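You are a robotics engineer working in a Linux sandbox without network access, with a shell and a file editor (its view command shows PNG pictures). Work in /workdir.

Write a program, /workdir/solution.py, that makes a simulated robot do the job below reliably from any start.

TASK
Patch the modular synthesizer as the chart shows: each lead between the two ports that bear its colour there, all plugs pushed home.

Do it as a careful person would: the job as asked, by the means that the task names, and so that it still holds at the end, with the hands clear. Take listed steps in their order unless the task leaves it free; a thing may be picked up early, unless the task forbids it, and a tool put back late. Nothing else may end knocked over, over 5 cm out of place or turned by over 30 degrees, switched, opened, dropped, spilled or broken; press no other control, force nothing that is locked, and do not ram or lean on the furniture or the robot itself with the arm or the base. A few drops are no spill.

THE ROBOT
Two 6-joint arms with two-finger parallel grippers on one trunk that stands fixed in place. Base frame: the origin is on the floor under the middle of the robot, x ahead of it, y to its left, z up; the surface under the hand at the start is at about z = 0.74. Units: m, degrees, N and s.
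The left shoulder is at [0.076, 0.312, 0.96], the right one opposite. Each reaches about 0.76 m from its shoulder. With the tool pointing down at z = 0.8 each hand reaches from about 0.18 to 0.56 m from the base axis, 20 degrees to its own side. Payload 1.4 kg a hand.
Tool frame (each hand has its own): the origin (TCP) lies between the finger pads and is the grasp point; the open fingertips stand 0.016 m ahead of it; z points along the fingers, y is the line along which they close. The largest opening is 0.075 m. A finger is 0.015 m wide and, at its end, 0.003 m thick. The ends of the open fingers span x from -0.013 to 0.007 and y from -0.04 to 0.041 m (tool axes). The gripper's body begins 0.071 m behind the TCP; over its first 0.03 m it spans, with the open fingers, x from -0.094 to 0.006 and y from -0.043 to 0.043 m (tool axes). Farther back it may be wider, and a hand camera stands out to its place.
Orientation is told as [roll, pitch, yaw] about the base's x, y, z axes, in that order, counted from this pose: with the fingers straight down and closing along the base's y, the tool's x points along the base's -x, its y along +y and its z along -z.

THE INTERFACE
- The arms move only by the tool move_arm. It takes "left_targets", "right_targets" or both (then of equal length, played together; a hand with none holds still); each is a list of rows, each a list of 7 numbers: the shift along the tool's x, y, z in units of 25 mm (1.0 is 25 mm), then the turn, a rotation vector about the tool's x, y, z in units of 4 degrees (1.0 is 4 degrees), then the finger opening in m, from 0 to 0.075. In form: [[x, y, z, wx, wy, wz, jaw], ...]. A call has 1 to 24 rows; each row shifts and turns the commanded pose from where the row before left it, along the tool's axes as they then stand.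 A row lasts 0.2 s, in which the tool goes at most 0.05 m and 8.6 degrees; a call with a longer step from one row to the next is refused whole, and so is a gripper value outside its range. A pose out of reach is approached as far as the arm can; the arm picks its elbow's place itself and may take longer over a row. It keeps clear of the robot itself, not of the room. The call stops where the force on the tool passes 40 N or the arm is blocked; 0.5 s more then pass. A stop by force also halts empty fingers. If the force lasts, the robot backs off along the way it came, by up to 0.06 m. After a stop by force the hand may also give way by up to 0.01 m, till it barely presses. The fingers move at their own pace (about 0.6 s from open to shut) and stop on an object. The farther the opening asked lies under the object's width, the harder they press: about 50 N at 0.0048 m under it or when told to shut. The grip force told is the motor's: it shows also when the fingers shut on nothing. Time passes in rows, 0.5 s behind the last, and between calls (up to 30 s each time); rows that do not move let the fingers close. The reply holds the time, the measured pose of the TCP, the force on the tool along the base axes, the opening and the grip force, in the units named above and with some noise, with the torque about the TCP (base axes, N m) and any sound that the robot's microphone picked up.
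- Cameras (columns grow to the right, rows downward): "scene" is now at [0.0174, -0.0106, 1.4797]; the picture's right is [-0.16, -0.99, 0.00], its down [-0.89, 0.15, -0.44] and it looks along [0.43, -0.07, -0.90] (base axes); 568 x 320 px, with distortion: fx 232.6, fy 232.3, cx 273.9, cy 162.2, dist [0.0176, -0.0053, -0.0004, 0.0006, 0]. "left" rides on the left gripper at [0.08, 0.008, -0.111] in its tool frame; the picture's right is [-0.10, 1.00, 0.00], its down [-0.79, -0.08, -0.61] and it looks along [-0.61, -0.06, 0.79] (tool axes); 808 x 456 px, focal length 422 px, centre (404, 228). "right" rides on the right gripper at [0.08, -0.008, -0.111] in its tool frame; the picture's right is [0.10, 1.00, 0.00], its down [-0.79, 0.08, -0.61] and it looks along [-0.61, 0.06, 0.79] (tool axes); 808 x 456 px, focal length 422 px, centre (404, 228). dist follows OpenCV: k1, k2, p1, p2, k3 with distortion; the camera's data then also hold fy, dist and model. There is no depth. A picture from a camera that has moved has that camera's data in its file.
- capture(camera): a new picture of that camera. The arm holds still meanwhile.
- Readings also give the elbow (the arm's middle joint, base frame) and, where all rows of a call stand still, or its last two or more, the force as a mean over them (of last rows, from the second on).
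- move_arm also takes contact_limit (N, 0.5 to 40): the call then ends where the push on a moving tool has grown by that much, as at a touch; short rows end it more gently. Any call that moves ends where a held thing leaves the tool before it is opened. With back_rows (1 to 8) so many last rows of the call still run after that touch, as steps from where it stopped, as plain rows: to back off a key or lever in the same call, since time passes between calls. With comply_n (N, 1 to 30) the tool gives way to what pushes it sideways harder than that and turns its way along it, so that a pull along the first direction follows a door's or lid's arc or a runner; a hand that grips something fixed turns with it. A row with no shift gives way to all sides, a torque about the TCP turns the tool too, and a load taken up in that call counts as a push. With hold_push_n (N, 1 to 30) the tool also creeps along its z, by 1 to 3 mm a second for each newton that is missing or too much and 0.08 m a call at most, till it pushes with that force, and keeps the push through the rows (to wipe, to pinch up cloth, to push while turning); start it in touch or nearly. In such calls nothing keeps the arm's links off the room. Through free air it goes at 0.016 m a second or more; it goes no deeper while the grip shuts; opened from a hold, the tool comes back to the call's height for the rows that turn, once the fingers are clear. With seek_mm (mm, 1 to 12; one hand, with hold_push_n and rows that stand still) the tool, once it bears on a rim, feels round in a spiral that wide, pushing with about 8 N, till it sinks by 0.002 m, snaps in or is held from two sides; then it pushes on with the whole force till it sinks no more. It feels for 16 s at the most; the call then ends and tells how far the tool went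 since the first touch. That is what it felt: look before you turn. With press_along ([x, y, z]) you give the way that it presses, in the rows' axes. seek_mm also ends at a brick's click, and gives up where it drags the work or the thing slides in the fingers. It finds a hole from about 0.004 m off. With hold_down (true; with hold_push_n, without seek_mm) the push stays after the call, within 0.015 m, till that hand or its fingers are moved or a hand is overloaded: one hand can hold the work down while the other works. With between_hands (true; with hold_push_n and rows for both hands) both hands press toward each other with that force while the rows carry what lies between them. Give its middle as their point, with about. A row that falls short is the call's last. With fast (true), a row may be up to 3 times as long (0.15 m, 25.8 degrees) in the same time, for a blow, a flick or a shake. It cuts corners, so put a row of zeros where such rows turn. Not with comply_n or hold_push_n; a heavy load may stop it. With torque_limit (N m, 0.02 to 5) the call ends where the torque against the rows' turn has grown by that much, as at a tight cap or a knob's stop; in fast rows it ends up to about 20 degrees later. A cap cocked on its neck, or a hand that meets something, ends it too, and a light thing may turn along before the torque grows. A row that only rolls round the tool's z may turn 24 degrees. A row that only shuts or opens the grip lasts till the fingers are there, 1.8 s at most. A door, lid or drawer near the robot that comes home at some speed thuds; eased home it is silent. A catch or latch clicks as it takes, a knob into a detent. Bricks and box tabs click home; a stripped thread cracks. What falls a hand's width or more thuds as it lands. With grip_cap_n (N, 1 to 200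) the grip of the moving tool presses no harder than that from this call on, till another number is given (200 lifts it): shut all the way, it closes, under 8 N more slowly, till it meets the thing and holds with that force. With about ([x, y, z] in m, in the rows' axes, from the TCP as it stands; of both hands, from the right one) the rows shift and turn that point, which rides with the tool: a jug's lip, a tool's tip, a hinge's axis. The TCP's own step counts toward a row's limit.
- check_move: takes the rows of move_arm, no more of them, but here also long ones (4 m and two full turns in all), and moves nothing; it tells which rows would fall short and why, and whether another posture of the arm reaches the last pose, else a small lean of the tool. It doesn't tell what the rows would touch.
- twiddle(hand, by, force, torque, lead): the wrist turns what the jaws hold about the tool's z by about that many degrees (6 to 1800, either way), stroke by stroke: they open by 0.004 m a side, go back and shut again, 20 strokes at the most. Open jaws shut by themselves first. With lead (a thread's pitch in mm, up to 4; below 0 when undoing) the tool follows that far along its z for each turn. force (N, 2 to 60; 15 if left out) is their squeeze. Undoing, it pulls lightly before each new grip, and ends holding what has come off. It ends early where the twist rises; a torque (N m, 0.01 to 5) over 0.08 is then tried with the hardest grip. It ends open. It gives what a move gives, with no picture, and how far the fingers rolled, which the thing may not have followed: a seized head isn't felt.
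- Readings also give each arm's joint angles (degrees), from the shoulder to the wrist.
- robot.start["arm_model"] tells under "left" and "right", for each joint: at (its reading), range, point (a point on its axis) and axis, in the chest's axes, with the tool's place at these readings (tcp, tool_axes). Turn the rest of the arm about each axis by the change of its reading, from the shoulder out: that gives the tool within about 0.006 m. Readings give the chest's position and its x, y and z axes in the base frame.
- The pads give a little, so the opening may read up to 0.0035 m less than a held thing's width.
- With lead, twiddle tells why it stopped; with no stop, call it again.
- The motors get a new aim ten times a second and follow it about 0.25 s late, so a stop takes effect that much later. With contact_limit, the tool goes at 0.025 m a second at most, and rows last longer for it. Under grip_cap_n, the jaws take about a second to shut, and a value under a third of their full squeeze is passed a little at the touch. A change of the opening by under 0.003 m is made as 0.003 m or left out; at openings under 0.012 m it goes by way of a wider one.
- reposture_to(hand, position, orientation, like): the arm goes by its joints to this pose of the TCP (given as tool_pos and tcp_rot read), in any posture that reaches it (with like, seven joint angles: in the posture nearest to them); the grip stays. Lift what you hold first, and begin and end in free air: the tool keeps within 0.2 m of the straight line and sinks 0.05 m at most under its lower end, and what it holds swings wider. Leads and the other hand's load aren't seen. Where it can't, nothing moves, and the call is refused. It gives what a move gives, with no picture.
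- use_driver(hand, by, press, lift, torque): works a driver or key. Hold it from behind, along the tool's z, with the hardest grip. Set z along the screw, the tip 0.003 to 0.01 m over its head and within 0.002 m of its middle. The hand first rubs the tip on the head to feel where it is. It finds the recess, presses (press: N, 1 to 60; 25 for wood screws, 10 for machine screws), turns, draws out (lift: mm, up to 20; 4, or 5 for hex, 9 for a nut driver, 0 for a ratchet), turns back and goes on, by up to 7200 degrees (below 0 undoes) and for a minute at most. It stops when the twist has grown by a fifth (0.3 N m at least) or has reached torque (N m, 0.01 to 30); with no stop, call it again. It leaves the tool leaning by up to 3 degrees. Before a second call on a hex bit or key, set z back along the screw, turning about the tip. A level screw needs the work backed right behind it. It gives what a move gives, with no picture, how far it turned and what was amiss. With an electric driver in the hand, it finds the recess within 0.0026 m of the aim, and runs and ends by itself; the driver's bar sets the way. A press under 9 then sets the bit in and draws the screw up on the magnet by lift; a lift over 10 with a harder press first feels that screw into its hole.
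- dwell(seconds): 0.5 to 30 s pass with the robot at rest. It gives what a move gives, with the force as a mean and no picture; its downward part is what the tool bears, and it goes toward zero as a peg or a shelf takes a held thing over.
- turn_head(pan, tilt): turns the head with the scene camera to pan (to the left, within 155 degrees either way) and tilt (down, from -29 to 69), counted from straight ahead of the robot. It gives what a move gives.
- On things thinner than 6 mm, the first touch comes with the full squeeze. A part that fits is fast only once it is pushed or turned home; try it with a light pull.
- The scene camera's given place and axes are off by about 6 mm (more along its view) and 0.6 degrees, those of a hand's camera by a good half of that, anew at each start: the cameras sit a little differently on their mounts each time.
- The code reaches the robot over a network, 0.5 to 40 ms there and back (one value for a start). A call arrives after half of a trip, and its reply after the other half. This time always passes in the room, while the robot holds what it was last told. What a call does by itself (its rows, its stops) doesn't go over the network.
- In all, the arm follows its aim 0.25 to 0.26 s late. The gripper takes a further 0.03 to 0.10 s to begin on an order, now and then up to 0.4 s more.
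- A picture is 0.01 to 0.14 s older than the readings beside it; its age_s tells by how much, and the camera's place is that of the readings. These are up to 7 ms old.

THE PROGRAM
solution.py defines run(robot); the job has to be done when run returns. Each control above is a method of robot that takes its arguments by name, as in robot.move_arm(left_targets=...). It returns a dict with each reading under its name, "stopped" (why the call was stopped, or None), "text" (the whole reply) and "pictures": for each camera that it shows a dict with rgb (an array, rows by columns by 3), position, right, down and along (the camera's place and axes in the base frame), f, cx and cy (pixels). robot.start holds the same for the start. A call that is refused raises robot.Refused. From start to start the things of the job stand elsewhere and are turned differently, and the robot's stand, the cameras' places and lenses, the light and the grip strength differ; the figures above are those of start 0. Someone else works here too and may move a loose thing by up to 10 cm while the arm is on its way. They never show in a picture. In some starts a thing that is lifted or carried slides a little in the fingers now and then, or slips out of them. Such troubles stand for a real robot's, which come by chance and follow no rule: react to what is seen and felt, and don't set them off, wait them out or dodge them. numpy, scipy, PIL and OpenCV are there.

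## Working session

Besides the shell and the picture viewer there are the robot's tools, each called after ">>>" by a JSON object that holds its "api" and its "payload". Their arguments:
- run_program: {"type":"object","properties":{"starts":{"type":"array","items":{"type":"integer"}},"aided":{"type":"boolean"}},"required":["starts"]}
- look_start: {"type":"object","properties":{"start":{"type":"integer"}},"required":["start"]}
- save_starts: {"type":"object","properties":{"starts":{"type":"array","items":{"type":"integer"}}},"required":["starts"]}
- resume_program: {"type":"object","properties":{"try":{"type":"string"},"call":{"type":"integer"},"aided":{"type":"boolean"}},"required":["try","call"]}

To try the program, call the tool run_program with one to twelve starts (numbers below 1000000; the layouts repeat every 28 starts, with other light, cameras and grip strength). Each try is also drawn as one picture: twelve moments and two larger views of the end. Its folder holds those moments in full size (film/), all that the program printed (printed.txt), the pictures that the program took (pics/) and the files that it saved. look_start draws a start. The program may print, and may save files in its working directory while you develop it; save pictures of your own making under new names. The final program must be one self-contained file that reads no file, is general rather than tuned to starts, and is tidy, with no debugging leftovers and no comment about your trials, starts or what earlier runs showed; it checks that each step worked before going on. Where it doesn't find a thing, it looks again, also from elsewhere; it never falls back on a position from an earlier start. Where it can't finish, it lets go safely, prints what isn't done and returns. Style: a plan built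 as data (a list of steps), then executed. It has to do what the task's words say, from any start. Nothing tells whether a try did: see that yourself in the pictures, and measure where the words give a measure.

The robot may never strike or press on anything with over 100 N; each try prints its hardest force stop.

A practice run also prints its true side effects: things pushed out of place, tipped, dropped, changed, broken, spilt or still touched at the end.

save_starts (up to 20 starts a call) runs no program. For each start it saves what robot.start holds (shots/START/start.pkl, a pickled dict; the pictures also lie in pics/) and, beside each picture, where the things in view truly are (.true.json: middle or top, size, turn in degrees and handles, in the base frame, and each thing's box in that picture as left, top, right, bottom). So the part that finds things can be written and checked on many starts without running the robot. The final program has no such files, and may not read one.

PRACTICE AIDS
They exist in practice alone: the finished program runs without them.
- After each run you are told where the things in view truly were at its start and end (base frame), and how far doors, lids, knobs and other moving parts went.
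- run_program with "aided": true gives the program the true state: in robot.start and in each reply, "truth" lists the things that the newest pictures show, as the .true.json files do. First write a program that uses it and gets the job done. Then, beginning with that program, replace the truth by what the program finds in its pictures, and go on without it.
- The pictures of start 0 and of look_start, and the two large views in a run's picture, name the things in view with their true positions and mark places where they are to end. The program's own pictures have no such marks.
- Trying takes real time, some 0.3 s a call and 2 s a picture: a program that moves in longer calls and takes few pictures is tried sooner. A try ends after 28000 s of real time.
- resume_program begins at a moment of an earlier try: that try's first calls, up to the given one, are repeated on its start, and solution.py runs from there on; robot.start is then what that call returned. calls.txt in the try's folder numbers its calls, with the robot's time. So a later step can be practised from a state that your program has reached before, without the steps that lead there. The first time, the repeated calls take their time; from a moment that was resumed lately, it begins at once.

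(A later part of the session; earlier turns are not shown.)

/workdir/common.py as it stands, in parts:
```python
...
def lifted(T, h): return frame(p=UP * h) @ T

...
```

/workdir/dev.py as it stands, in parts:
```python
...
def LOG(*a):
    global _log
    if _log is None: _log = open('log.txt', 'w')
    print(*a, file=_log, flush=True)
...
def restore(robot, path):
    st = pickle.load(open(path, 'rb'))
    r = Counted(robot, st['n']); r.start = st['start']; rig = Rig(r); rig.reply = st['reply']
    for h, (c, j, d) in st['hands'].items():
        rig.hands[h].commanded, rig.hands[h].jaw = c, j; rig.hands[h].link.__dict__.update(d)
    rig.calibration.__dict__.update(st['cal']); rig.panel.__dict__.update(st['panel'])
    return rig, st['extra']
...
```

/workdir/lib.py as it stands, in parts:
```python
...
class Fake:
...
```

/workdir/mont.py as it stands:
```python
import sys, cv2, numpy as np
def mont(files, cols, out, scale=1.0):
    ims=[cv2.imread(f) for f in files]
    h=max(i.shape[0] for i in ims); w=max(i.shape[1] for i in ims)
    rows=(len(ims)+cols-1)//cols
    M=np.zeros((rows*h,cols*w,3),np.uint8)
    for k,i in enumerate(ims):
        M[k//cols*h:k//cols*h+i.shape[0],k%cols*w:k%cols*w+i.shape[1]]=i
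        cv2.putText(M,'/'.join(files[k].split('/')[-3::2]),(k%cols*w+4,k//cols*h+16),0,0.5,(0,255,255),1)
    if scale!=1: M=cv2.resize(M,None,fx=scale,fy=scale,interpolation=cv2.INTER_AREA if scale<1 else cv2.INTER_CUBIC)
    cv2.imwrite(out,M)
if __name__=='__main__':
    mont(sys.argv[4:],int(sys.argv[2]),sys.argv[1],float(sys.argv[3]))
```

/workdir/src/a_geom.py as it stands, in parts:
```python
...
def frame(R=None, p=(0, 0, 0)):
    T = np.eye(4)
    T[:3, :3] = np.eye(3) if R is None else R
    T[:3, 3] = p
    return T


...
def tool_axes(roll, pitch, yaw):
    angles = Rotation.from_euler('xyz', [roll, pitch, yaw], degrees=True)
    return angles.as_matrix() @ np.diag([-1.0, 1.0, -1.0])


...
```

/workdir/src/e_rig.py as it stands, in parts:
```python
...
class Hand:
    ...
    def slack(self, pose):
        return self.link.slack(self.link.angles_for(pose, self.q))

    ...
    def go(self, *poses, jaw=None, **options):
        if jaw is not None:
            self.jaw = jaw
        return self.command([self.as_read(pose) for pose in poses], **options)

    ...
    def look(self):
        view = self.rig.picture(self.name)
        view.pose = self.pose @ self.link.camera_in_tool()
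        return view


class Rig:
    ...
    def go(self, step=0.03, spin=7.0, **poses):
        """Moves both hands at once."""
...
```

```bash
cd /workdir && cat src/d_plug.py common.py dev.py mk.sh lib.py
```

```text
# ---------------------------------------------------------------- plugs in pictures
# A plug is a pair (nose, way): the middle of the barrel's front face and the unit vector toward the pin's tip.

PIN, BARREL, BOOT, RADIUS = 0.014, 0.024, 0.012, 0.0055

# Hues are (log red/green, log green/blue) beside neutral grey.
LEAD_HUES = {'red': (0.80, 0.07), 'orange': (0.50, 0.66), 'yellow': (0.17, 1.02), 'green': (-0.45, 0.44),
             'blue': (-0.29, -0.35), 'purple': (0.27, -0.46), 'white': (0.03, 0.05)}
OTHER_HUES = {'grey': (0.0, 0.0), 'wood': (0.21, 0.38), 'shaded wood': (0.27, 0.48), 'cheek': (0.38, 0.22),
              'oscillator': (0.10, 0.47), 'filter': (-0.11, -0.05), 'envelope': (-0.07, 0.17),
              'amplifier': (0.16, 0.10), 'cloth': (-0.55, 0.05)}


def hues(rgb):
    logs = np.log(np.asarray(rgb, np.float32) + 4)
    return logs[..., :2] - logs[..., 1:]


def likeness(view, colour):
    """How much each pixel looks like a lead of this colour, from 0 to 1."""
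    if colour not in view.maps:
        rgb = cv2.GaussianBlur(view.rgb.astype(np.float32), (0, 0), 0.7)
        hue, light = hues(rgb) - view.cast, rgb.max(2) / view.white
        known = {**LEAD_HUES, **OTHER_HUES}
        own = known.pop(colour)
        if colour == 'white':
            del known['grey']

        def distance(h):
            return np.hypot(hue[..., 0] - np.float32(h[0]), hue[..., 1] - np.float32(h[1]))

        near, rival = distance(own), np.min([distance(h) for h in known.values()], 0)
        like = np.clip(0.5 + 1.5 * (rival - near) / (rival + near + 0.03), 0, 1)
        low, high = (0.70, 0.85) if colour == 'white' else (0.12, 0.22)
        view.maps[colour] = (like * np.clip((light - low) / (high - low), 0, 1)).astype(np.float32)
    return view.maps[colour]


def radius_at(s):
    """The plug's radius, s metres ahead of its nose."""
    return np.interp(s, [-BARREL - BOOT, -BARREL - 1e-5, -BARREL], [0.0028, 0.004, RADIUS])


PROBES = np.array([(s, k * radius_at(s), 1.0) for s in np.arange(-0.034, -0.001, 0.0035) for k in (-0.65, 0, 0.65)]
                  + [(s, k * (radius_at(s) + 0.002), -1.3) for s in np.arange(-0.0355, 0, 0.0035) for k in (-1, 1)]
                  + [(s, k * 0.004, -2.0) for s in (0.0035, 0.007) for k in (-1, 0, 1)])


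def plug_scores(view, colour, noses, ways, hidden=None):
    """How well plugs at these poses agree with the picture, from -1 to 1."""
    across = np.cross(ways, noses - view.pose[:3, 3])
    across /= np.linalg.norm(across, axis=-1, keepdims=True)
    points = noses[:, None] + PROBES[:, :1] * ways[:, None] + PROBES[:, 1:2] * across[:, None]
    uv = view.project(points)
    seen = view.inside(uv) if hidden is None else view.inside(uv) & ~hidden(view, points)
    like = sample(likeness(view, colour), uv)
    inner, outer = seen * np.maximum(PROBES[:, 2], 0), seen * np.maximum(-PROBES[:, 2], 0)
    return (like * inner).sum(1) / (inner.sum(1) + 2) - (like * outer).sum(1) / (outer.sum(1) + 1)


def outline(eye, nose, way):
    """Points of the plug's outline as seen from eye, their outward directions, and their places along the plug."""
    across = unit(np.cross(way, nose - eye))
    toward = np.cross(way, across)
    toward *= -np.sign(toward @ (nose - eye))
    ahead = np.sign(way @ (nose - eye)) * toward
    s = np.repeat(np.r_[np.arange(-0.0015, -0.023, -0.002), np.arange(-0.027, -0.0355, -0.002)], 2)
    sides = np.tile([1, -1], len(s) // 2)[:, None] * across
    rim = np.array([np.cos(a) * ahead + np.sin(a) * across for a in np.radians([-54, -45, -36, -27, 27, 36, 45, 54])])
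    offsets = np.vstack([sides * radius_at(s)[:, None], rim * RADIUS])
    return offsets, np.vstack([sides, np.tile(way, (len(rim), 1))]), np.r_[s, np.zeros(len(rim))]


def find_edges(view, colour, nose, way, reach, hidden):
    """Edges of the plug's colour near its expected outline: (offsets, places along, pixels, normals)."""
    offsets, outward, s = outline(view.pose[:3, 3], nose, way)
    points = nose + s[:, None] * way + offsets
    uv = view.project(points)
    normals = view.project(points + 0.001 * outward) - uv
    normals /= np.linalg.norm(normals, axis=1, keepdims=True)
    scale = view.f[0] / np.linalg.norm(nose - view.pose[:3, 3])
    span = int(2 * max(2.5, reach * scale)) + 5
    steps = np.arange(-span, span + 1) * 0.5
    line = uv[:, None] + steps[:, None] * normals[:, None]
    like = sample(likeness(view, colour), line)
    rgb = sample(view.rgb, line).astype(np.float32)
    change = np.linalg.norm(rgb[:, 6:-2] - rgb[:, 2:-6], axis=2)
    drop = like[:, :-8] - like[:, 8:]
    merit = np.maximum(drop, 0) * np.sqrt(change) * np.exp(-0.5 * (steps[4:-4] / (0.6 * span)) ** 2)
    rows, best = np.arange(len(uv)), merit.argmax(1)
    window = np.clip(best[:, None] + np.arange(-2, 3), 0, merit.shape[1] - 1)
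    weights = (merit[rows[:, None], window] + 1e-6) ** 2
    found = (steps[4:-4][window] * weights).sum(1) / weights.sum(1)
    good = (drop[rows, best] > 0.35) & view.inside(uv, 4)
    if hidden is not None:
        good &= ~hidden(view, points)
    return offsets[good], s[good], (uv + found[:, None] * normals)[good], normals[good]


def fit_plug(views, colour, plug, doubts, hidden=None):
    """Refines a plug by its edges in the views. doubts(nose, way) gives what is known beforehand, in sigmas.
    Returns the plug and, for each view, the number of edge points that bear it out."""
    nose, way = plug
    for reach in (0.003, 0.002, 0.001, 0.001):
        edges = [find_edges(view, colour, nose, way, reach, hidden) for view in views]
        tilts = np.linalg.svd(way[None])[2][1:]

        def moved(x):
            new_way = unit(way + x[3:] @ tilts)
            return nose + x[:3] + (new_way - way) * BARREL / 2, new_way

        def edge_misses(x):
            n, w = moved(x)
            return [((view.project(n + s[:, None] * w + offsets) - uv) * normals).sum(1)
                    for view, (offsets, s, uv, normals) in zip(views, edges)]

        def misses(x):
            pixels = np.concatenate(edge_misses(x)) / 0.7
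            robust = np.sign(pixels) * np.sqrt(np.log1p(pixels ** 2))
            return np.r_[robust * (0.5 if reach < 0.002 else 1.0), doubts(*moved(x)), x[:3] / 0.02, x[3:] / 0.5]

        x = least_squares(misses, np.zeros(5), x_scale=[0.001] * 3 + [0.05] * 2, max_nfev=12).x
        support = [int((np.abs(m) < 1.2).sum()) for m in edge_misses(x)]
        nose, way = moved(x)
    return (nose, way), support


def lying_at(z, spread):
    return lambda nose, way: [(nose[2] - z) / spread, way[2] / 0.04]


def spot_plugs(view, colour, level, slopes=(0,)):
    """Likely plugs of a colour, taken to lie at the height level(point): a list of (score, plug), best first."""
    thickness = cv2.distanceTransform((likeness(view, colour) > 0.5).astype(np.uint8), cv2.DIST_L2, 5)
    headings, tilts, shifts = (a.ravel() for a in np.meshgrid(np.radians(np.arange(0, 360, 7.5)), np.radians(slopes),
                                                              np.arange(0.004, 0.0221, 0.002)))
    ways = np.c_[np.cos(headings) * np.cos(tilts), np.sin(headings) * np.cos(tilts), np.sin(tilts)]
    found = []
    for _ in range(40):
        _, depth, _, uv = cv2.minMaxLoc(thickness)
        if depth < 2.5:
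            break
        point = view.on_level(uv, level(view.on_level(uv, PANEL_Z)))
        local = apply(inverse(view.pose), point)
        expected = view.f[0] * RADIUS / max(local[2], 0.05)
        cv2.circle(thickness, uv, int(max(depth * 1.5, 3)), 0, -1)
        if local[2] < 0.05 or not 0.5 < depth / expected < 1.7:
            continue
        noses = point + shifts[:, None] * ways
        scores = plug_scores(view, colour, noses, ways)
        best = scores.argmax()
        if scores[best] > 0.45:
            found.append((scores[best], (noses[best], ways[best])))
    distinct = []
    for score, plug in sorted(found, key=lambda item: -item[0]):
        if all(np.linalg.norm(middle(plug) - middle(other)) > 0.012 for _, other in distinct):
            distinct.append((score, plug))
    return distinct


def middle(plug):
    return plug[0] - plug[1] * BARREL / 2


def tip_of(plug):
    return plug[0] + plug[1] * PIN


def carried(T, plug):
    return apply(T, plug[0]), T[:3, :3] @ plug[1]

def survey(rig):
    L, R = rig.hands['left'], rig.hands['right']
    for H in (L, R): H.go(frame(tool_axes(0, 0, 0), (0.25, 0.45 * H.side, 1.02)))
    sc, P = find_panel_roughly(rig.picture('scene')); rig.calibration.place_panel(P)
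    for H in (R, L):
        views = []
        for k, (y, d, b, dip) in enumerate([(0, .28, 0, 56), (-.05, .22, -35, 55), (0.06, .2, -80, 62), (0, .24, -10, 42), (.05, .22, 20, 60)]):
            H.go(looking_at(H, apply(P, (0.03, y * H.side, 0)), d, b * H.side, dip))
            v = H.look(); views.append(v)
            rig.sight_panel(H, v, find_panel_roughly(v)[1] if k == 0 else None)
        tips = find_finger_tips(views, H.link.camera, H.width); LOG(tips)
        rig.calibration.tips[H.name] = [(c, (uv - v.c) / v.f) for c, uv in tips]; rig.calibration.fit()
        H.go(frame(tool_axes(0, 0, 0), (0.27, 0.35 * H.side, 1.0)))

def plugs_in(v, colour, z=0.7545):
    out = []
    for sc, p in spot_plugs(v, colour, lambda p: z):
        p, sup = fit_plug([v], colour, p, lying_at(z, 0.001))
        LOG('   plug', round(sc, 2), sup, np.round(middle(p), 4), np.round(p[1], 3))
        if sc > 0.7 and sup[0] > 25: out.append(p)
    return out

def pick_pose(c, d, theta, along=0.0):
    t = np.radians(90 - theta)
    z = -UP * np.cos(t) + d * np.sin(t); x = d * np.cos(t) + UP * np.sin(t)
    Rm = np.c_[x, np.cross(z, x), z]
    return frame(Rm, c + d * along - Rm @ np.array([-0.001, 0, 0.0125]))

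def lifted(T, h): return frame(p=UP * h) @ T

def behind_fingers(tool):
    def hidden(view, points):
        eye, local = apply(inverse(tool), view.pose[:3, 3]), apply(inverse(tool), points)
        out = np.zeros(local.shape[:-1], bool)
        for k in np.linspace(0.0, 0.5, 26) ** 2 * 3:
            p = local + k * (eye - local)
            x, y, z = p[..., 0], np.abs(p[..., 1]), p[..., 2]
            back = 0.017 - z
            out |= (back > 0) & (x < 0.008) & (x > -0.008 - 0.55 * back) & (y > 0.004) & (y < 0.010 + 0.33 * back)
        return out
    return hidden

def plug_pose(held, nose, heading, lean=0.0):
    """tool pose such that the held plug points straight down with its nose here, tool heading (deg)."""
    w = held[1]; h = unit(np.array([0, 0, 1.0]) - w * w[2])
    A = np.c_[w, h, np.cross(w, h)]
    hb = np.array([np.cos(np.radians(heading)), np.sin(np.radians(heading)), 0])
    B = np.c_[-UP, hb, np.cross(-UP, hb)]
    Rm = B @ A.T
    return frame(Rm, nose - Rm @ held[0])

def grasp_of(theta, depth=0.016, at=(-0.001, 0, 0.0115)):
    w = np.array([np.sin(np.radians(theta)), 0, np.cos(np.radians(theta))])
    return np.array(at) + w * depth, w

def gripping(plug, held, heading):
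    """The tool pose that has the plug as held, the tool pointing as nearly along heading as that allows."""
    def axes(way, toward):
        side = unit(np.cross(way, toward))
        return np.c_[way, side, np.cross(way, side)]
    R = axes(plug[1], heading) @ axes(held[1], UP).T
    return frame(R, plug[0] - R @ held[0])

def compass(degrees):
    return np.array([np.cos(np.radians(degrees)), np.sin(np.radians(degrees)), 0])

def find_hanging(views, colour, around):
    eye = views[0].pose[:3, 3]
    across = unit(np.cross(around - eye, UP))
    a, b = (g.ravel() for g in np.meshgrid(np.arange(-0.07, 0.07, 0.002), np.arange(-0.05, 0.05, 0.002)))
    noses = around + a[:, None] * across + b[:, None] * UP
    scores = plug_scores(views[0], colour, noses, np.tile(-UP, (len(noses), 1)))
    best = (-1, None)
    for _ in range(6):
        k = scores.argmax()
        line = noses[k] + np.arange(-0.08, 0.08, 0.0015)[:, None] * unit(noses[k] - eye)
        total = np.mean([plug_scores(view, colour, line, np.tile(-UP, (len(line), 1))) for view in views], 0)
        best = max(best, (total.max(), line[total.argmax()]), key=lambda item: item[0])
        scores[np.linalg.norm(noses - noses[k], axis=1) < 0.008] = -1
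    return best[0], (best[1], -UP)

def hanging(nose, way): return way[:2] / 0.12

def measure_hold(H, views, colour, held, s=(0.003, 0.15)):
    tool = H.pose
    def doubts(n, w):
        n2, w2 = carried(inverse(tool), (n, w))
        return np.r_[(middle((n2, w2)) - middle(held)) / [s[0], 0.0006, s[0]], (w2 - held[1]) / [s[1], 0.02, s[1]]]
    p, sup = fit_plug(views, colour, carried(tool, held), doubts, behind_fingers(tool))
    held = carried(inverse(tool), p)
    LOG('   hold', H.name, np.round(held[0] * 1000, 1), 'theta', round(np.degrees(np.arctan2(held[1][0], held[1][2])), 1), round(held[1][1], 3), sup)
    return held

def hook_pose(H, held, point, swing, lean=15):
    """pin's middle at point; plug swung about y (forward +), leaning back toward own side by lean."""
    way = turn([0, -np.radians(swing), 0]) @ np.array([0, H.side * np.sin(np.radians(lean)), -np.cos(np.radians(lean))])
    return gripping((point - way * PIN / 2, way), held, np.array([0, -H.side, 0.]))
import pickle, time, os
_log = None
def LOG(*a):
    global _log
    if _log is None: _log = open('log.txt', 'w')
    print(*a, file=_log, flush=True)
class Counted:
    def __init__(self, robot, n=0): self._r = robot; self.n = n; self.start = robot.start; self.Refused = robot.Refused
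    def __getattr__(self, k):
        f = getattr(self._r, k)
        def g(**kw):
            r = f(**kw); self.n += 1
            if k == 'capture':
                LOG(f'#{self.n} capture', kw['camera'], 'file', getattr(self._r, '_n', None))
            elif 'time' in r:
                h = 'left' if 'left_targets' in kw else 'right'
                extra = [l for l in r['text'].split('\n') if not l.startswith(('left', 'right', 'chest', 'head', 'time'))]
                LOG(f'#{self.n} {k} {h} t={r["time"]}', len(kw.get(h + '_targets', [])), {a: b for a, b in kw.items() if 'targets' not in a} or '', r[h + '_tool_pos'], 'F', r[h + '_ft_force'], 'w', r[h + '_gripper_width'], r[h + '_gripper_force'], r['stopped'] or '', extra or '')
            return r
        return g
def checkpoint(rig, name, extra=None):
    import copy
    st = dict(n=rig.robot.n, hands={h: (H.commanded, H.jaw, H.link.__dict__) for h, H in rig.hands.items()}, cal={k: v for k, v in rig.calibration.__dict__.items() if k != 'linkages'},
              panel={k: v for k, v in rig.panel.__dict__.items() if k != 'sheet'}, start=rig.robot.start, reply=rig.reply, extra=extra)
    pickle.dump(st, open(f'ck_{name}.pkl', 'wb')); LOG('CHECKPOINT', name, rig.robot.n)
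def restore(robot, path):
    st = pickle.load(open(path, 'rb'))
    r = Counted(robot, st['n']); r.start = st['start']; rig = Rig(r); rig.reply = st['reply']
    for h, (c, j, d) in st['hands'].items():
        rig.hands[h].commanded, rig.hands[h].jaw = c, j; rig.hands[h].link.__dict__.update(d)
    rig.calibration.__dict__.update(st['cal']); rig.panel.__dict__.update(st['panel'])
    return rig, st['extra']
def draw_plug(view, plug, im=None, col=(255, 0, 255), S=1):
    im = view.rgb.copy() if im is None else im
    off, _, s = outline(view.pose[:3, 3], *plug)
    for uv in view.project(np.vstack([plug[0] + s[:, None] * plug[1] + off, tip_of(plug)])):
        if np.all(np.abs(uv) < 5000): cv2.circle(im, tuple(np.round((uv + .5) * S - .5).astype(int).tolist()), 1, col, -1)
    return im
#!/bin/bash
cat src/*.py dev.py "$@" > solution.py
import glob, pickle
src = ''.join(open(f).read() for f in sorted(glob.glob('/workdir/src/*.py'))) + open('/workdir/dev.py').read() + open('/workdir/common.py').read()
exec(src)
LOG = print
np.set_printoptions(precision=3, suppress=True, linewidth=170)
class Fake:
    Refused = Exception; start = None
```

```bash
cd /workdir && for f in exp4.py exp5.py exp6.py exp7.py; do echo "== $f"; cat $f; done; cat last.py crop.py; ls runs
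```

```text
== exp4.py

def truth(r, word='red plug'):
    return [(t['centre'], t['tilt']) for t in r.get('truth', []) if word in t['name']][:1]

def run(robot):
    r = robot.start; t0 = r['time']
    for k in range(26):
        c = robot.capture(camera='right'); LOG(round(r['time'] - t0, 1), truth(c), truth(r))
        r = robot.dwell(seconds=0.5 if k % 4 != 3 else 2.0)
== exp5.py

def run(robot):
    rig, (held, port, G) = restore(robot, '/workdir/runs/010_start0/ck_hover.pkl')
    L, R = rig.hands['left'], rig.hands['right']
    np.set_printoptions(precision=1, suppress=True, linewidth=170)
    R.go(looking_at(R, port + UP * 0.03, 0.30, 55, 35))
    h = np.array([np.cos(np.radians(-35)), np.sin(np.radians(-35)), 0]); l = np.cross(UP, h)
    for seek, a, b in [(0, 0, 0), (0, 1.5, 0), (0, -1.5, 0), (0, 0, 1.5), (0, 0, -1.5), (0, 2.5, 0), (0, -2.5, 0), (0, 0, 2.5), (0, 0, -2.5), (5, 3, 0), (5, -3, 0), (5, 0, 3), (5, 0, -3)]:
        T = frame(p=(a * h + b * l) / 1000) @ G
        L.go(T); L.settle(T)
        def where():
            e = (carried(L.pose, held)[0] - port) * 1000
            return np.array([e @ h, e @ l, e[2]])
        w0 = where()
        opt = dict(seek_mm=seek, hold_push_n=8) if seek else dict(hold_push_n=3)
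        t0 = rig.reply['time']
        r = L.send([[0] * 7] * 6, press_along=[float(x) for x in held[1]], **opt)
        LOG('  >', seek, a, b, w0, '->', where(), r['left_ft_force'], round(r['time'] - t0, 1), (r['stopped'] or '')[30:130]); L.look()
        L.resync(); T = L.pose; T[2, 3] = G[2, 3]; L.go(T, step=0.004)
== exp6.py

def run(robot):
    rig, (c, d, T) = restore(robot, '/workdir/runs/015_start0/ck_hang.pkl')
    L, R = rig.hands['left'], rig.hands['right']
    L.go(lifted(L.pose, 0.04)); 
    around = L.pose[:3, 3] + (0.01, -0.05, -0.305)
    views = []
    for b, dip in ((35, 20), (85, 15)):
        R.go(looking_at(R, around + UP * 0.012, 0.25, b, dip)); rig.call('dwell', seconds=1.5); views.append(R.look())
    sc, p = find_hanging(views, 'red', around); LOG(sc, p)
    p, sup = fit_plug(views, 'red', p, hanging); LOG(p, sup)
    held = grasp_of(57)
    G = gripping(p, held, compass(60))
    R.go(frame(p=-0.04 * compass(60)) @ G, jaw=0.04); views.append(R.look())
    p, sup = fit_plug(views, 'red', p, hanging); LOG(p, sup)
    G = gripping(p, held, compass(60))
    R.go(G, step=0.012); R.settle(G); R.look(); L.look()
    R.grip(0, grip_cap_n=8); v = R.look()
    hR = measure_hold(R, [v], 'red', carried(inverse(R.pose), p))
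    hL = measure_hold(L, [L.look()], 'red', grasp_of(58))
    checkpoint(rig, 'both', (hL, hR))
== exp7.py

def pivoted(held, deg, pivot=np.array([0.0, 0, 0.011])):
    return carried(frame(p=pivot) @ frame(turn([0, -np.radians(deg), 0])) @ frame(p=-pivot), held)
def truth(r, word='red plug'):
    return [(t['centre'], t['tilt'], t['yaw']) for t in r.get('truth', []) if word in t['name']]

def run(robot):
    rig, (hL, hR, TL, TR) = restore(robot, '/workdir/runs/019_start0/ck_hooked.pkl')
    L, R = rig.hands['left'], rig.hands['right']
    np.set_printoptions(precision=1, suppress=True, linewidth=170)
    Y = np.array([0, 1., 0])
    R.grip(0, grip_cap_n=200); rig.call('dwell', seconds=0.5)
    for H, h, T, O, cap in ((R, hR, TR, L, 3), (L, hL, TL, R, 5)):
        H.grip(0, grip_cap_n=cap); 
        pin = apply(T, h[0] + h[1] * PIN / 2) + Y * H.side * 0.005
        for deg, extra in ((0, 0), (12, 1), (24, 2), (36, 3), (36, 6), (36, 9)):
            g = pivoted(h, deg)
            H.go(frame(T[:3, :3], pin + Y * H.side * extra / 1000 - T[:3, :3] @ (g[0] + g[1] * PIN / 2)), step=0.002)
            LOG('   >', truth(rig.robot.capture(camera=H.name)))
        H.grip(0, grip_cap_n=200); H.look()
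        H.go(frame(T[:3, :3], pin - Y * H.side * 0.005 - T[:3, :3] @ (g[0] + g[1] * PIN / 2)), step=0.003)
        LOG('   >', truth(rig.robot.capture(camera=H.name)))
import sys,glob
from mont import mont
run=sys.argv[1]; fs=sorted(glob.glob(f'runs/{run}/pics/*.png'),key=lambda f:int(f.split('/')[-1].split('_')[0]))
sel=sys.argv[2]
fs=eval(f'fs[{sel}]') if ':' in sel else [f for f in fs if int(f.split('/')[-1].split('_')[0]) in eval(f'[{sel}]')]
mont(fs,int(sys.argv[3]),'view/a.png',float(sys.argv[4]))
import sys,cv2,numpy as np
# usage: crop.py scale cols file:x,y,w,h ...
S=float(sys.argv[1]); cols=int(sys.argv[2]); ims=[]
for a in sys.argv[3:]:
    f,b=a.rsplit(':',1); x,y,w,h=map(int,b.split(','))
    im=cv2.imread(f if f.startswith(('/','view','runs','shots')) else 'runs/'+f)[max(y,0):y+h,max(x,0):x+w]
    ims.append(cv2.resize(im,None,fx=S,fy=S,interpolation=cv2.INTER_CUBIC))
H=max(i.shape[0] for i in ims); W=max(i.shape[1] for i in ims)
ims=[np.pad(i,((0,H-i.shape[0]+2),(0,W-i.shape[1]+2),(0,0))) for i in ims]
while len(ims)%cols: ims.append(0*ims[0])
cv2.imwrite('view/a.png',np.vstack([np.hstack(ims[i:i+cols]) for i in range(0,len(ims),cols)]))
002_start1
004_start0
005_start0
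006_start0
006_start1
006_start2
007_start0
008_start0
009_start0
010_start0
011_start0
012_start0
013_start0
014_start0
015_start0
016_start0
017_start0
018_start0
019_start0
020_start0
```

View /workdir/start0/pics/000_scene.png

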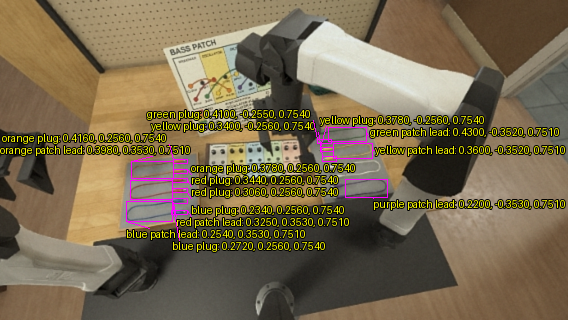

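```bash
cd /workdir && ls runs/019_start0 runs/019_start0/film | head -50; python3 -c "
import cv2,glob
f=sorted(glob.glob('runs/019_start0/film/*'))
print([cv2.imread(x).shape for x in f[:2]])"; cat start0/pics/000_scene.json | head -c 600
```

```text
runs/019_start0:
calls.txt
ck_hooked.pkl
film
film.png
log.txt
pics
printed.txt
solution.py

runs/019_start0/film:
00_74s.png
01_81s.png
02_81s.png
03_86s.png
04_92s.png
05_94s.png
06_94s.png
07_100s.png
08_106s.png
09_112s.png
10_112s.png
11_115s.png
[(400, 640, 3), (400, 640, 3)]
{"position": [0.0174, -0.0106, 1.4797], "right": [-0.1646, -0.9864, 0.0], "down": [-0.8874, 0.1481, -0.4365], "along": [0.4306, -0.0718, -0.8997], "f": 232.6, "cx": 273.9, "cy": 162.2, "fy": 232.3, "dist": [0.0176, -0.0053, -0.0004, 0.0006, 0], "model": "radial", "age_s": 0.05}
```

View /workdir/runs/019_start0/film.png

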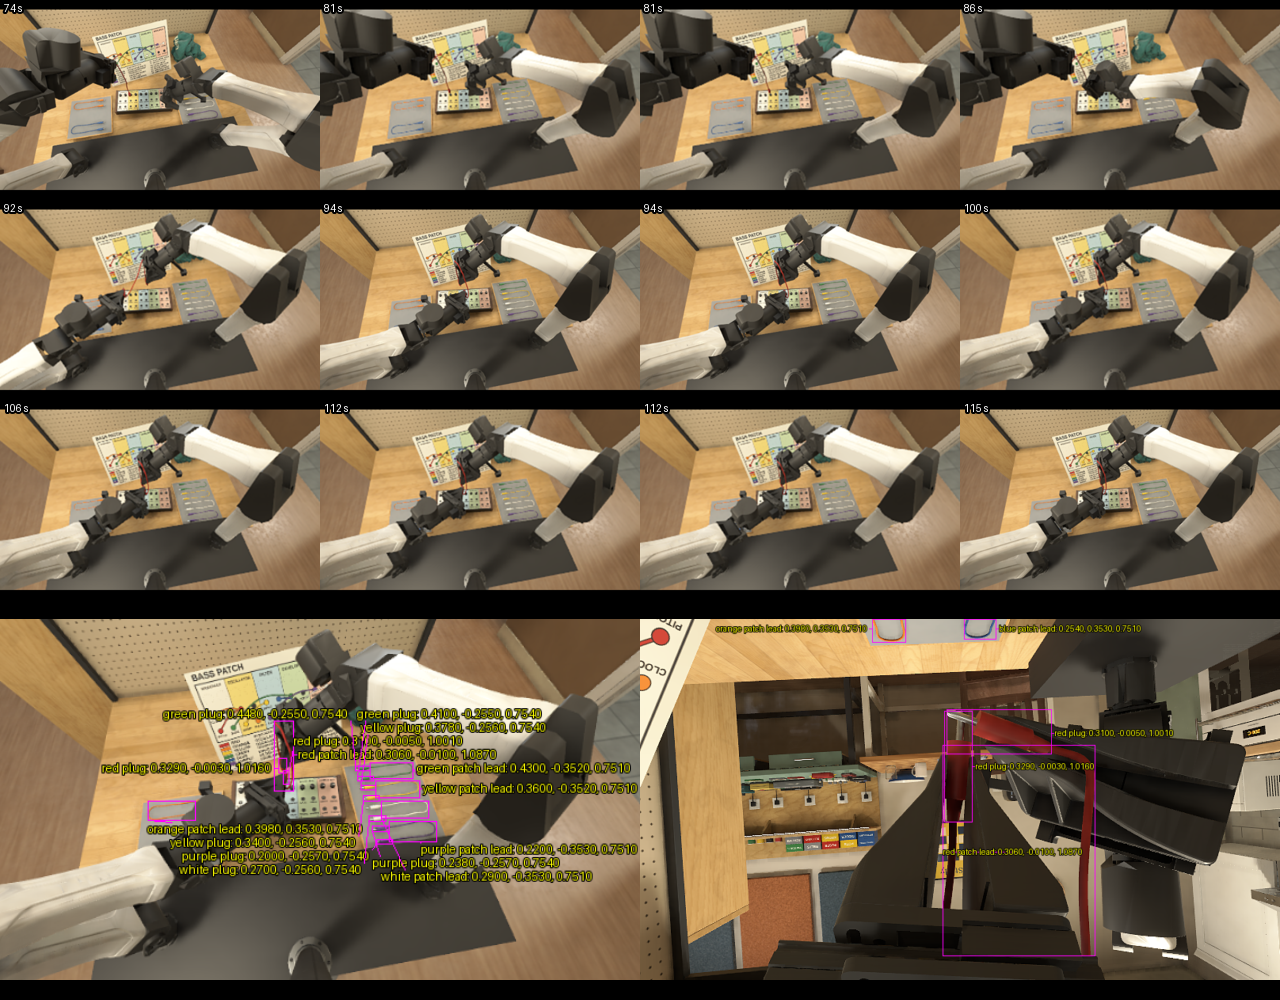

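```bash
cd /workdir && cat > exp8.py <<'EOF'

def run(robot):
    rig, _ = restore(robot, '/workdir/runs/008_start0/ck_survey.pkl')
    L, R = rig.hands['left'], rig.hands['right']
    for pose in (frame(tool_axes(0, -45, -100), (0.27, 0.12, 0.88)), frame(tool_axes(0, -35, -125), (0.27, 0.2, 0.86))):
        L.go(lifted(pose, 0.1), pose); v = L.look(); pickle.dump((v.rgb, v.pose, v.f, v.c), open(f'v{rig.robot.n}.pkl', 'wb'))
    L.go(lifted(L.pose, 0.1))
    for z in (0.90, 0.88, 0.86, 0.84):
        L.go(frame(tool_axes(0, 0, 0), (0.23, 0.08, z)), jaw=0.01)
        r = robot.check_move(left_targets=[[0.2, 0, 0, 0, 0, 0, 0.01]] * 18)
        LOG(z, r['text'])
EOF
./mk.sh common.py exp8.py
```

```text
(no output)
```

>>> {"api": "resume_program", "payload": {"try": "008_start0", "call": 25}}

```text
start 0: the program crashed; ended at 42 s after 2 calls; force stops 0; side effects: none; picture: runs/021_start0/film.png
truly, at the start (base frame, m): red patch lead middle [0.325, 0.353, 0.751]; red plug middle [0.306, 0.256, 0.754], turned 31.0 degrees; red plug middle [0.344, 0.256, 0.754], turned 89.0 degrees; orange patch lead middle [0.398, 0.353, 0.751]; orange plug middle [0.378, 0.256, 0.754], turned 38.0 degrees; orange plug middle [0.416, 0.256, 0.754], turned 161.0 degrees; yellow patch lead middle [0.36, -0.352, 0.751]; yellow plug middle [0.34, -0.256, 0.754], turned 92.0 degrees; yellow plug middle [0.378, -0.256, 0.754], turned 144.0 degrees; green patch lead middle [0.43, -0.352, 0.751]; green plug middle [0.41, -0.255, 0.754], turned 165.0 degrees; green plug middle [0.448, -0.255, 0.754], turned 21.0 degrees; blue patch lead middle [0.254, 0.353, 0.751]; blue plug middle [0.234, 0.256, 0.754], turned 37.0 degrees; blue plug middle [0.272, 0.256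, 0.754], turned 50.0 degrees; purple patch lead middle [0.22, -0.353, 0.751]
truly, at the end (base frame, m): red patch lead middle [0.325, 0.353, 0.751]; red plug middle [0.306, 0.256, 0.754], turned 31.0 degrees; red plug middle [0.344, 0.256, 0.754], turned 89.0 degrees; orange patch lead middle [0.398, 0.353, 0.751]; yellow patch lead middle [0.36, -0.352, 0.751]; yellow plug middle [0.34, -0.256, 0.754], turned 92.0 degrees; yellow plug middle [0.378, -0.256, 0.754], turned 144.0 degrees; green patch lead middle [0.43, -0.352, 0.751]; green plug middle [0.41, -0.255, 0.754], turned 165.0 degrees; green plug middle [0.448, -0.255, 0.754], turned 21.0 degrees; blue patch lead middle [0.254, 0.353, 0.751]; blue plug middle [0.234, 0.256, 0.754], turned 37.0 degrees; blue plug middle [0.272, 0.256, 0.754], turned 50.0 degrees; purple patch lead middle [0.22, -0.353, 0.751]; purple plug middle [0.2, -0.257, 0.754], turned 92.0 degrees; purple plug middle [0.238, -0.257, 0.754], turned 144.0 degrees
Traceback (most recent call last):
  File "solution.py", line 895, in run
    L.go(lifted(pose, 0.1), pose); v = L.look(); pickle.dump((v.rgb, v.pose, v.f, v.c), open(f'v{rig.robot.n}.pkl', 'wb'))
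    ~~~~^^^^^^^^^^^^^^^^^^^^^^^^^
  File "solution.py", line 682, in go
    return self.command([self.as_read(pose) for pose in poses], **options)
                         ~~~~~~~~~~~~^^^^^^
  File "solution.py", line 644, in as_read
    raise Trouble(f'a pose is out of the {self.name} arm\'s reach')
<run_path>.Trouble: a pose is out of the left arm's reach
```

```bash
cd /workdir && cat > t17.py <<'EOF'
from lib import *
rig, _ = restore(Fake(), '/workdir/runs/008_start0/ck_survey.pkl')
L, R = rig.hands['left'], rig.hands['right']
for pose in (frame(tool_axes(0, -35, -100), (0.27, 0.0, 0.86)), frame(tool_axes(0, -25, -115), (0.27, 0.05, 0.86)), frame(tool_axes(0, -45, -85), (0.27, -0.02, 0.88))):
    print(L.slack(pose), L.slack(lifted(pose,.1)))
for x in (0.17,0.2,0.23,0.26):
    print(x,[round(L.slack(frame(tool_axes(0,0,0),(x,0.08,z)))) for z in (0.84,0.88,0.92,0.96)])
print(np.degrees(L.link.limits))
EOF
python3 t17.py
sed -i 's/for pose in .*/for pose in (frame(tool_axes(0, -35, -100), (0.27, 0.0, 0.86)), frame(tool_axes(0, -25, -115), (0.27, 0.05, 0.86))):/' exp8.py; ./mk.sh common.py exp8.py
```

```text
53.907911027240445 45.332080515235646
50.44051840264184 27.923285374185102
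45.07779717838221 61.2680297160934
0.17 [46, 39, 29, 20]
0.2 [48, 38, 29, 20]
0.23 [47, 37, 28, 19]
0.26 [45, 36, 28, 19]
[[-148.  173.]
 [ -88.  118.]
 [   2.  175.]
 [ -88.   88.]
 [   2.  178.]
 [-118.  118.]]
```

>>> {"api": "resume_program", "payload": {"try": "008_start0", "call": 25}}

```text
start 0: the program ran to its end; ended at 52 s after 13 calls; force stops 0; side effects: none; picture: runs/022_start0/film.png
truly, at the start (base frame, m): red patch lead middle [0.325, 0.353, 0.751]; red plug middle [0.306, 0.256, 0.754], turned 31.0 degrees; red plug middle [0.344, 0.256, 0.754], turned 89.0 degrees; orange patch lead middle [0.398, 0.353, 0.751]; orange plug middle [0.378, 0.256, 0.754], turned 38.0 degrees; orange plug middle [0.416, 0.256, 0.754], turned 161.0 degrees; yellow patch lead middle [0.36, -0.352, 0.751]; yellow plug middle [0.34, -0.256, 0.754], turned 92.0 degrees; yellow plug middle [0.378, -0.256, 0.754], turned 144.0 degrees; green patch lead middle [0.43, -0.352, 0.751]; green plug middle [0.41, -0.255, 0.754], turned 165.0 degrees; green plug middle [0.448, -0.255, 0.754], turned 21.0 degrees; blue patch lead middle [0.254, 0.353, 0.751]; blue plug middle [0.234, 0.256, 0.754], turned 37.0 degrees; blue plug middle [0.272, 0.256, 0.754], turned 50.0 degrees; purple patch lead middle [0.22, -0.353, 0.751]
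truly, at the end (base frame, m): red patch lead middle [0.325, 0.353, 0.751]; red plug middle [0.306, 0.256, 0.754], turned 31.0 degrees; red plug middle [0.344, 0.256, 0.754], turned 89.0 degrees; orange patch lead middle [0.398, 0.353, 0.751]; orange plug middle [0.378, 0.256, 0.754], turned 38.0 degrees; yellow patch lead middle [0.36, -0.352, 0.751]; yellow plug middle [0.34, -0.256, 0.754], turned 92.0 degrees; yellow plug middle [0.378, -0.256, 0.754], turned 144.0 degrees; green patch lead middle [0.43, -0.352, 0.751]; green plug middle [0.41, -0.255, 0.754], turned 165.0 degrees; green plug middle [0.448, -0.255, 0.754], turned 21.0 degrees; blue patch lead middle [0.254, 0.353, 0.751]; blue plug middle [0.234, 0.256, 0.754], turned 37.0 degrees; blue plug middle [0.272, 0.256, 0.754], turned 50.0 degrees; purple patch lead middle [0.22, -0.353, 0.751]; purple plug middle [0.2, -0.257, 0.754], turned 92.0 degrees
```

```bash
cd /workdir && cat runs/022_start0/log.txt | cut -c1-700; python3 last.py 022_start0 -2: 2 1.0
```

```text
#26 move_arm left t=42.0 20  [0.2707, -0.0138, 0.8689] F [0.1, 0.6, 0.5] w 0.075 0.1  
#27 capture left file 3
#28 move_arm left t=44.2 8  [0.2721, 0.0352, 0.8665] F [-0.8, -0.5, 1.8] w 0.075 0.1  
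#29 capture left file 5
#30 move_arm left t=45.6 4  [0.2727, 0.0368, 0.9651] F [-0.4, 0.1, -1.6] w 0.075 0.0  
#31 move_arm left t=49.5 17  [0.2341, 0.0665, 0.9031] F [-0.5, 0.7, 1.4] w 0.0101 0.0  
0.9 every row is in reach
#32 move_arm left t=50.2 1  [0.233, 0.0679, 0.8832] F [1.2, -0.5, 1.3] w 0.0101 0.0  
0.88 every row is in reach
#33 move_arm left t=51.0 1  [0.2327, 0.0669, 0.8628] F [0.4, 0.8, 1.8] w 0.0101 0.0  
0.86 left hand would fall short: row 14, 15, 16, 17, 18 (row 14: the arm would meet the robot's body; short by 0.005 m and 0.0 degrees; no clear posture reaches the last pose from here)
#34 move_arm left t=51.7 1  [0.2327, 0.0671, 0.8424] F [-0.2, -0.7, 1.2] w 0.0101 0.0  
0.84 left hand would fall short: row 13, 14, 15, 16, 17, 18 (row 13: the arm would meet the robot's body; short by 0.003 m and 0.0 degrees; no clear posture reaches the last pose from here)
```

View /workdir/view/a.png

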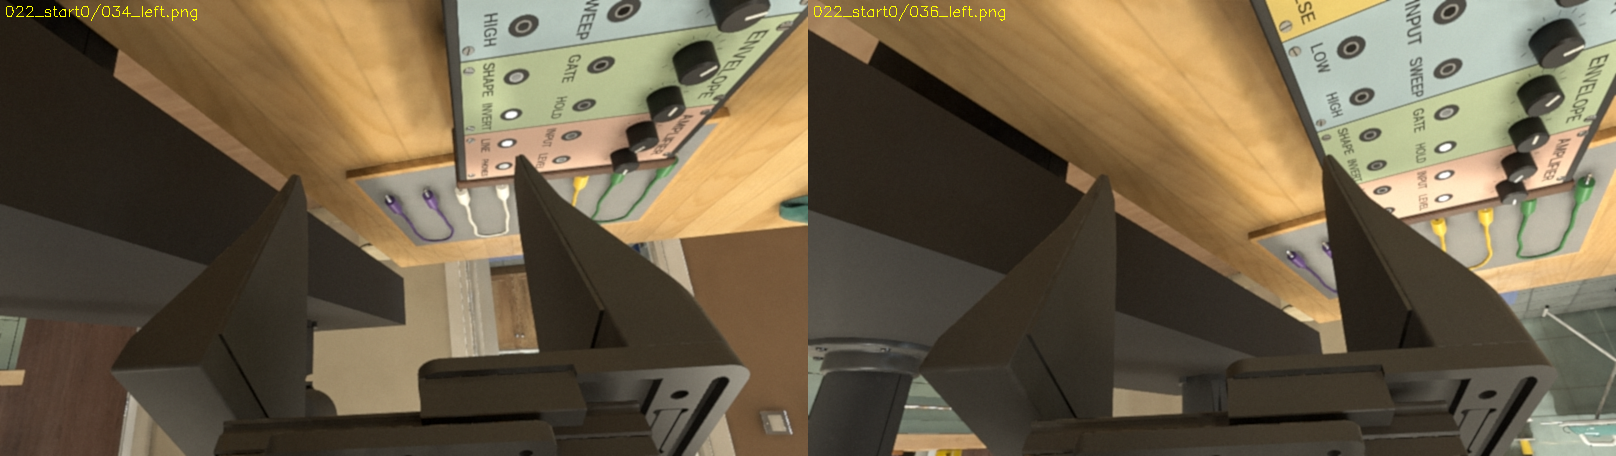

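```bash
cd /workdir && cat > t17.py <<'EOF'
from lib import *
A=[pickle.load(open(f'runs/022_start0/v{n}.pkl','rb')) for n in (27,29)]
# edge pixels: top edge, bottom edge
top=[[(0,208),(404,280)],[(0,58),(400,290)]]
bot=[[(0,4),(250,170)],[(110,100),(280,200)]]
for rgb,pose,f,c in A: print(pose[:3,3])
def ray(k,uv):
    rgb,pose,f,c=A[k]; return pose[:3,3], pose[:3,:3]@np.r_[(np.array(uv)-c)/f,1]
for name,E in (('top',top),('bot',bot)):
    for k in range(2):
        for uv in E[k]:
            o,d=ray(k,uv); print(name,k,[np.round(o+d*(x-o[0])/d[0],3) for x in (0.15,0.16)])
EOF
python3 t17.py
```

```text
[0.297 0.124 0.908]
[0.324 0.152 0.929]
top 0 [array([0.15 , 0.037, 0.857]), array([0.16 , 0.043, 0.86 ])]
top 0 [array([ 0.15 , -0.479,  0.792]), array([ 0.16 , -0.438,  0.8  ])]
top 1 [array([0.15 , 0.13 , 0.801]), array([0.16 , 0.131, 0.808])]
top 1 [array([ 0.15 , -0.151,  0.811]), array([ 0.16 , -0.133,  0.818])]
bot 0 [array([0.15 , 0.05 , 0.792]), array([0.16 , 0.055, 0.8  ])]
bot 0 [array([ 0.15 , -0.087,  0.788]), array([ 0.16 , -0.073,  0.797])]
bot 1 [array([0.15 , 0.094, 0.792]), array([0.16 , 0.098, 0.8  ])]
bot 1 [array([ 0.15 , -0.006,  0.792]), array([0.16 , 0.003, 0.8  ])]
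```

```bash
cd /workdir && for f in exp2.py exp3.py; do echo "== $f"; cat $f; done; tail -30 runs/015_start0/solution.py; cat runs/015_start0/log.txt | cut -c1-200 | tail -30
```

```text
== exp2.py

def run(robot):
    rig, (c, d, T) = restore(robot, '/workdir/runs/009_start0/ck_lifted.pkl')
    L, R = rig.hands['left'], rig.hands['right']
    held = carried(inverse(lifted(T, 0.004)), (c + d * BARREL / 2, d)); LOG('held', held)
    P = rig.calibration.panel(); port = apply(P, PORTS[1, 2])
    R.go(looking_at(R, port + UP * 0.02, 0.24, 55, 38))
    G = plug_pose(held, port + UP * 0.024, -35)
    LOG('slack', L.slack(G))
    L.go(lifted(G, 0.08)); R.look(); rig.picture('scene')
    L.go(G); L.settle(G)
    for k in range(2):
        vr, vl = R.look(), L.look()
        rig.sight_panel(R, vr)
        prior = carried(L.pose, held); tool = L.pose
        def doubts(n, w):
            n2, w2 = carried(inverse(tool), (n, w))
            return np.r_[(n2 - held[0]) / 0.004, (w2 - held[1]) / 0.15]
        p, sup = fit_plug([vr, vl], 'red', prior, doubts, behind_fingers(tool))
        held = carried(inverse(tool), p); LOG('held', np.round(held[0] * 1000, 1), np.round(held[1], 3), sup, 'tip-port', np.round((tip_of(p) - port) * 1000, 1))
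        cv2.imwrite(f'fit{k}.png', np.vstack([draw_plug(v, p) for v in (vr, vl)])[..., ::-1])
        P = rig.calibration.panel(); port = apply(P, PORTS[1, 2])
        G = plug_pose(held, port + UP * 0.019, -35)
        L.go(G); L.settle(G)
    checkpoint(rig, 'hover', (held, port, G))
    r = L.send([[0, 0, 0, 0, 0, 0, 0]] * 3, hold_push_n=20, seek_mm=4, press_along=[float(x) for x in held[1]]); LOG(r['text'])
    L.resync(); LOG('nose-port', np.round((carried(L.pose, held)[0] - port) * 1000, 1))
    R.look(); L.look()
    checkpoint(rig, 'in', (held, port, G))
    L.grip(0.025); R.look()
    L.go(L.pose @ frame(p=(0, 0, -0.05))); L.go(frame(tool_axes(0, 0, -35), (0.26, 0.28, 0.95))); R.look(); L.look(); rig.picture('scene')
    checkpoint(rig, 'out', (held, port, G))
== exp3.py

def grasp_of(theta, depth, at=(0.001, 0, 0.010)):
    w = np.array([np.sin(np.radians(theta)), 0, np.cos(np.radians(theta))])
    return np.array(at) + w * depth, w

def run(robot):
    rig, (held, port, G) = restore(robot, '/workdir/runs/010_start0/ck_in.pkl')
    L, R = rig.hands['left'], rig.hands['right']
    R.go(looking_at(R, port + UP * 0.03, 0.32, 55, 35))
    nose = carried(L.pose, held)[0]; nose[:2] = port[:2]
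    L.grip(0.019); R.look(); L.look()
    path = [plug_pose(grasp_of(t, 0.014), nose, -35) for t in (50, 42, 34, 25)]
    L.go(*path, spin=4); L.settle(path[-1], tries=2); R.look(); L.look()
    L.grip(0); R.look(); L.look()
    held = grasp_of(25, 0.014)
    r = L.send([[0, 0, 0, 0, 0, 0, 0]] * 10, hold_push_n=18, press_along=[float(x) for x in held[1]])
    L.resync(); LOG('nose-port', np.round((carried(L.pose, held)[0] - port) * 1000, 1)); R.look(); L.look()
    L.grip(0.019); L.go(L.pose @ frame(p=(0, 0, -0.03)));  R.look(); L.look(); L.go(L.pose @ frame(p=(0, 0, -0.05))); R.look(); L.look()
            out |= (back > 0) & (x < 0.008) & (x > -0.008 - 0.55 * back) & (y > 0.004) & (y < 0.010 + 0.33 * back)
        return out
    return hidden

def plug_pose(held, nose, heading, lean=0.0):
    """tool pose such that the held plug points straight down with its nose here, tool heading (deg)."""
    w = held[1]; h = unit(np.array([0, 0, 1.0]) - w * w[2])
    A = np.c_[w, h, np.cross(w, h)]
    hb = np.array([np.cos(np.radians(heading)), np.sin(np.radians(heading)), 0])
    B = np.c_[-UP, hb, np.cross(-UP, hb)]
    Rm = B @ A.T
    return frame(Rm, nose - Rm @ held[0])

def truth(r, word='red plug'):
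    return [(t.get('middle'), ) for t in r.get('truth', []) if word in str(t.get('name', t))]

def run(robot):
    rig, (c, d, T) = restore(robot, '/workdir/runs/009_start0/ck_lifted.pkl')
    L, R = rig.hands['left'], rig.hands['right']
    R.go(frame(tool_axes(0, -40, 70), (0.27, -0.12, 0.93)))
    def P(pit, yaw, roll, p): return frame(tool_axes(0, pit, yaw) @ turn(UP * np.radians(roll)), p)
    L.go(lifted(T, 0.22), P(-40, -30, -60, (0.32, 0.28, 1.12)))
    R.look(); rig.picture('scene')
    L.go(P(-55, -30, 0, (0.32, 0.2, 1.18))); R.look(); rig.picture('scene')
    L.go(P(-60, -30, 90, (0.33, 0.12, 1.18)))
    for k in range(6):
        r = rig.robot.capture(camera='right'); LOG(truth(r) if k else r.get('truth'))
        rig.call('dwell', seconds=0.6)
    rig.picture('scene'); L.look()
    checkpoint(rig, 'hang', (c, d, T))
#50 move_arm right t=58.1 5  [0.2729, -0.1198, 0.9328] F [2.2, 1.2, 0.5] w 0.075 0.1  
#51 move_arm left t=61.6 15  [0.3313, 0.2795, 1.1202] F [-0.1, 0.2, -0.7] w 0.0095 49.7  
#52 capture right file 4
#53 capture scene file 5
#54 move_arm left t=64.0 9  [0.3285, 0.1935, 1.1863] F [-0.5, 0.1, -0.8] w 0.0095 49.8  
#55 capture right file 7
#56 capture scene file 8
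#57 move_arm left t=67.2 13  [0.3336, 0.1127, 1.1886] F [2.1, -0.6, 2.2] w 0.0095 49.9  
#58 capture right file 10
[{'name': 'red patch lead', 'centre': [0.341, 0.08, 1.058], 'corners': [[0.367, 0.108, 0.92], [0.367, 0.108, 0.92], [0.319, 0.083, 1.175], [0.33, 0.063, 1.073]], 'top_z': 1.175}, {'name': 'red plug', 
#59 dwell right t=68.3 0 {'seconds': 0.6} [0.2726, -0.1199, 0.9326] F [0.9, 0.7, 0.5] w 0.075 0.1  
#60 capture right file 12
[(None,), (None,)]
#61 dwell right t=69.4 0 {'seconds': 0.6} [0.2726, -0.1199, 0.9326] F [1.5, 0.8, 0.3] w 0.075 0.1  
#62 capture right file 14
[(None,), (None,)]
#63 dwell right t=70.6 0 {'seconds': 0.6} [0.2726, -0.1199, 0.9326] F [0.2, 0.2, 0.1] w 0.075 0.0  
#64 capture right file 16
[(None,), (None,)]
#65 dwell right t=71.7 0 {'seconds': 0.6} [0.2726, -0.1199, 0.9326] F [1.5, 0.2, -0.1] w 0.075 0.0  
#66 capture right file 18
[(None,), (None,)]
#67 dwell right t=72.8 0 {'seconds': 0.6} [0.2726, -0.1199, 0.9326] F [1.3, 0.5, -0.8] w 0.075 0.1  
#68 capture right file 20
[(None,), (None,)]
#69 dwell right t=74.0 0 {'seconds': 0.6} [0.2726, -0.1199, 0.9326] F [0.2, 0.4, 0.1] w 0.075 0.1  
#70 capture scene file 22
#71 capture left file 23
CHECKPOINT hang 71
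```

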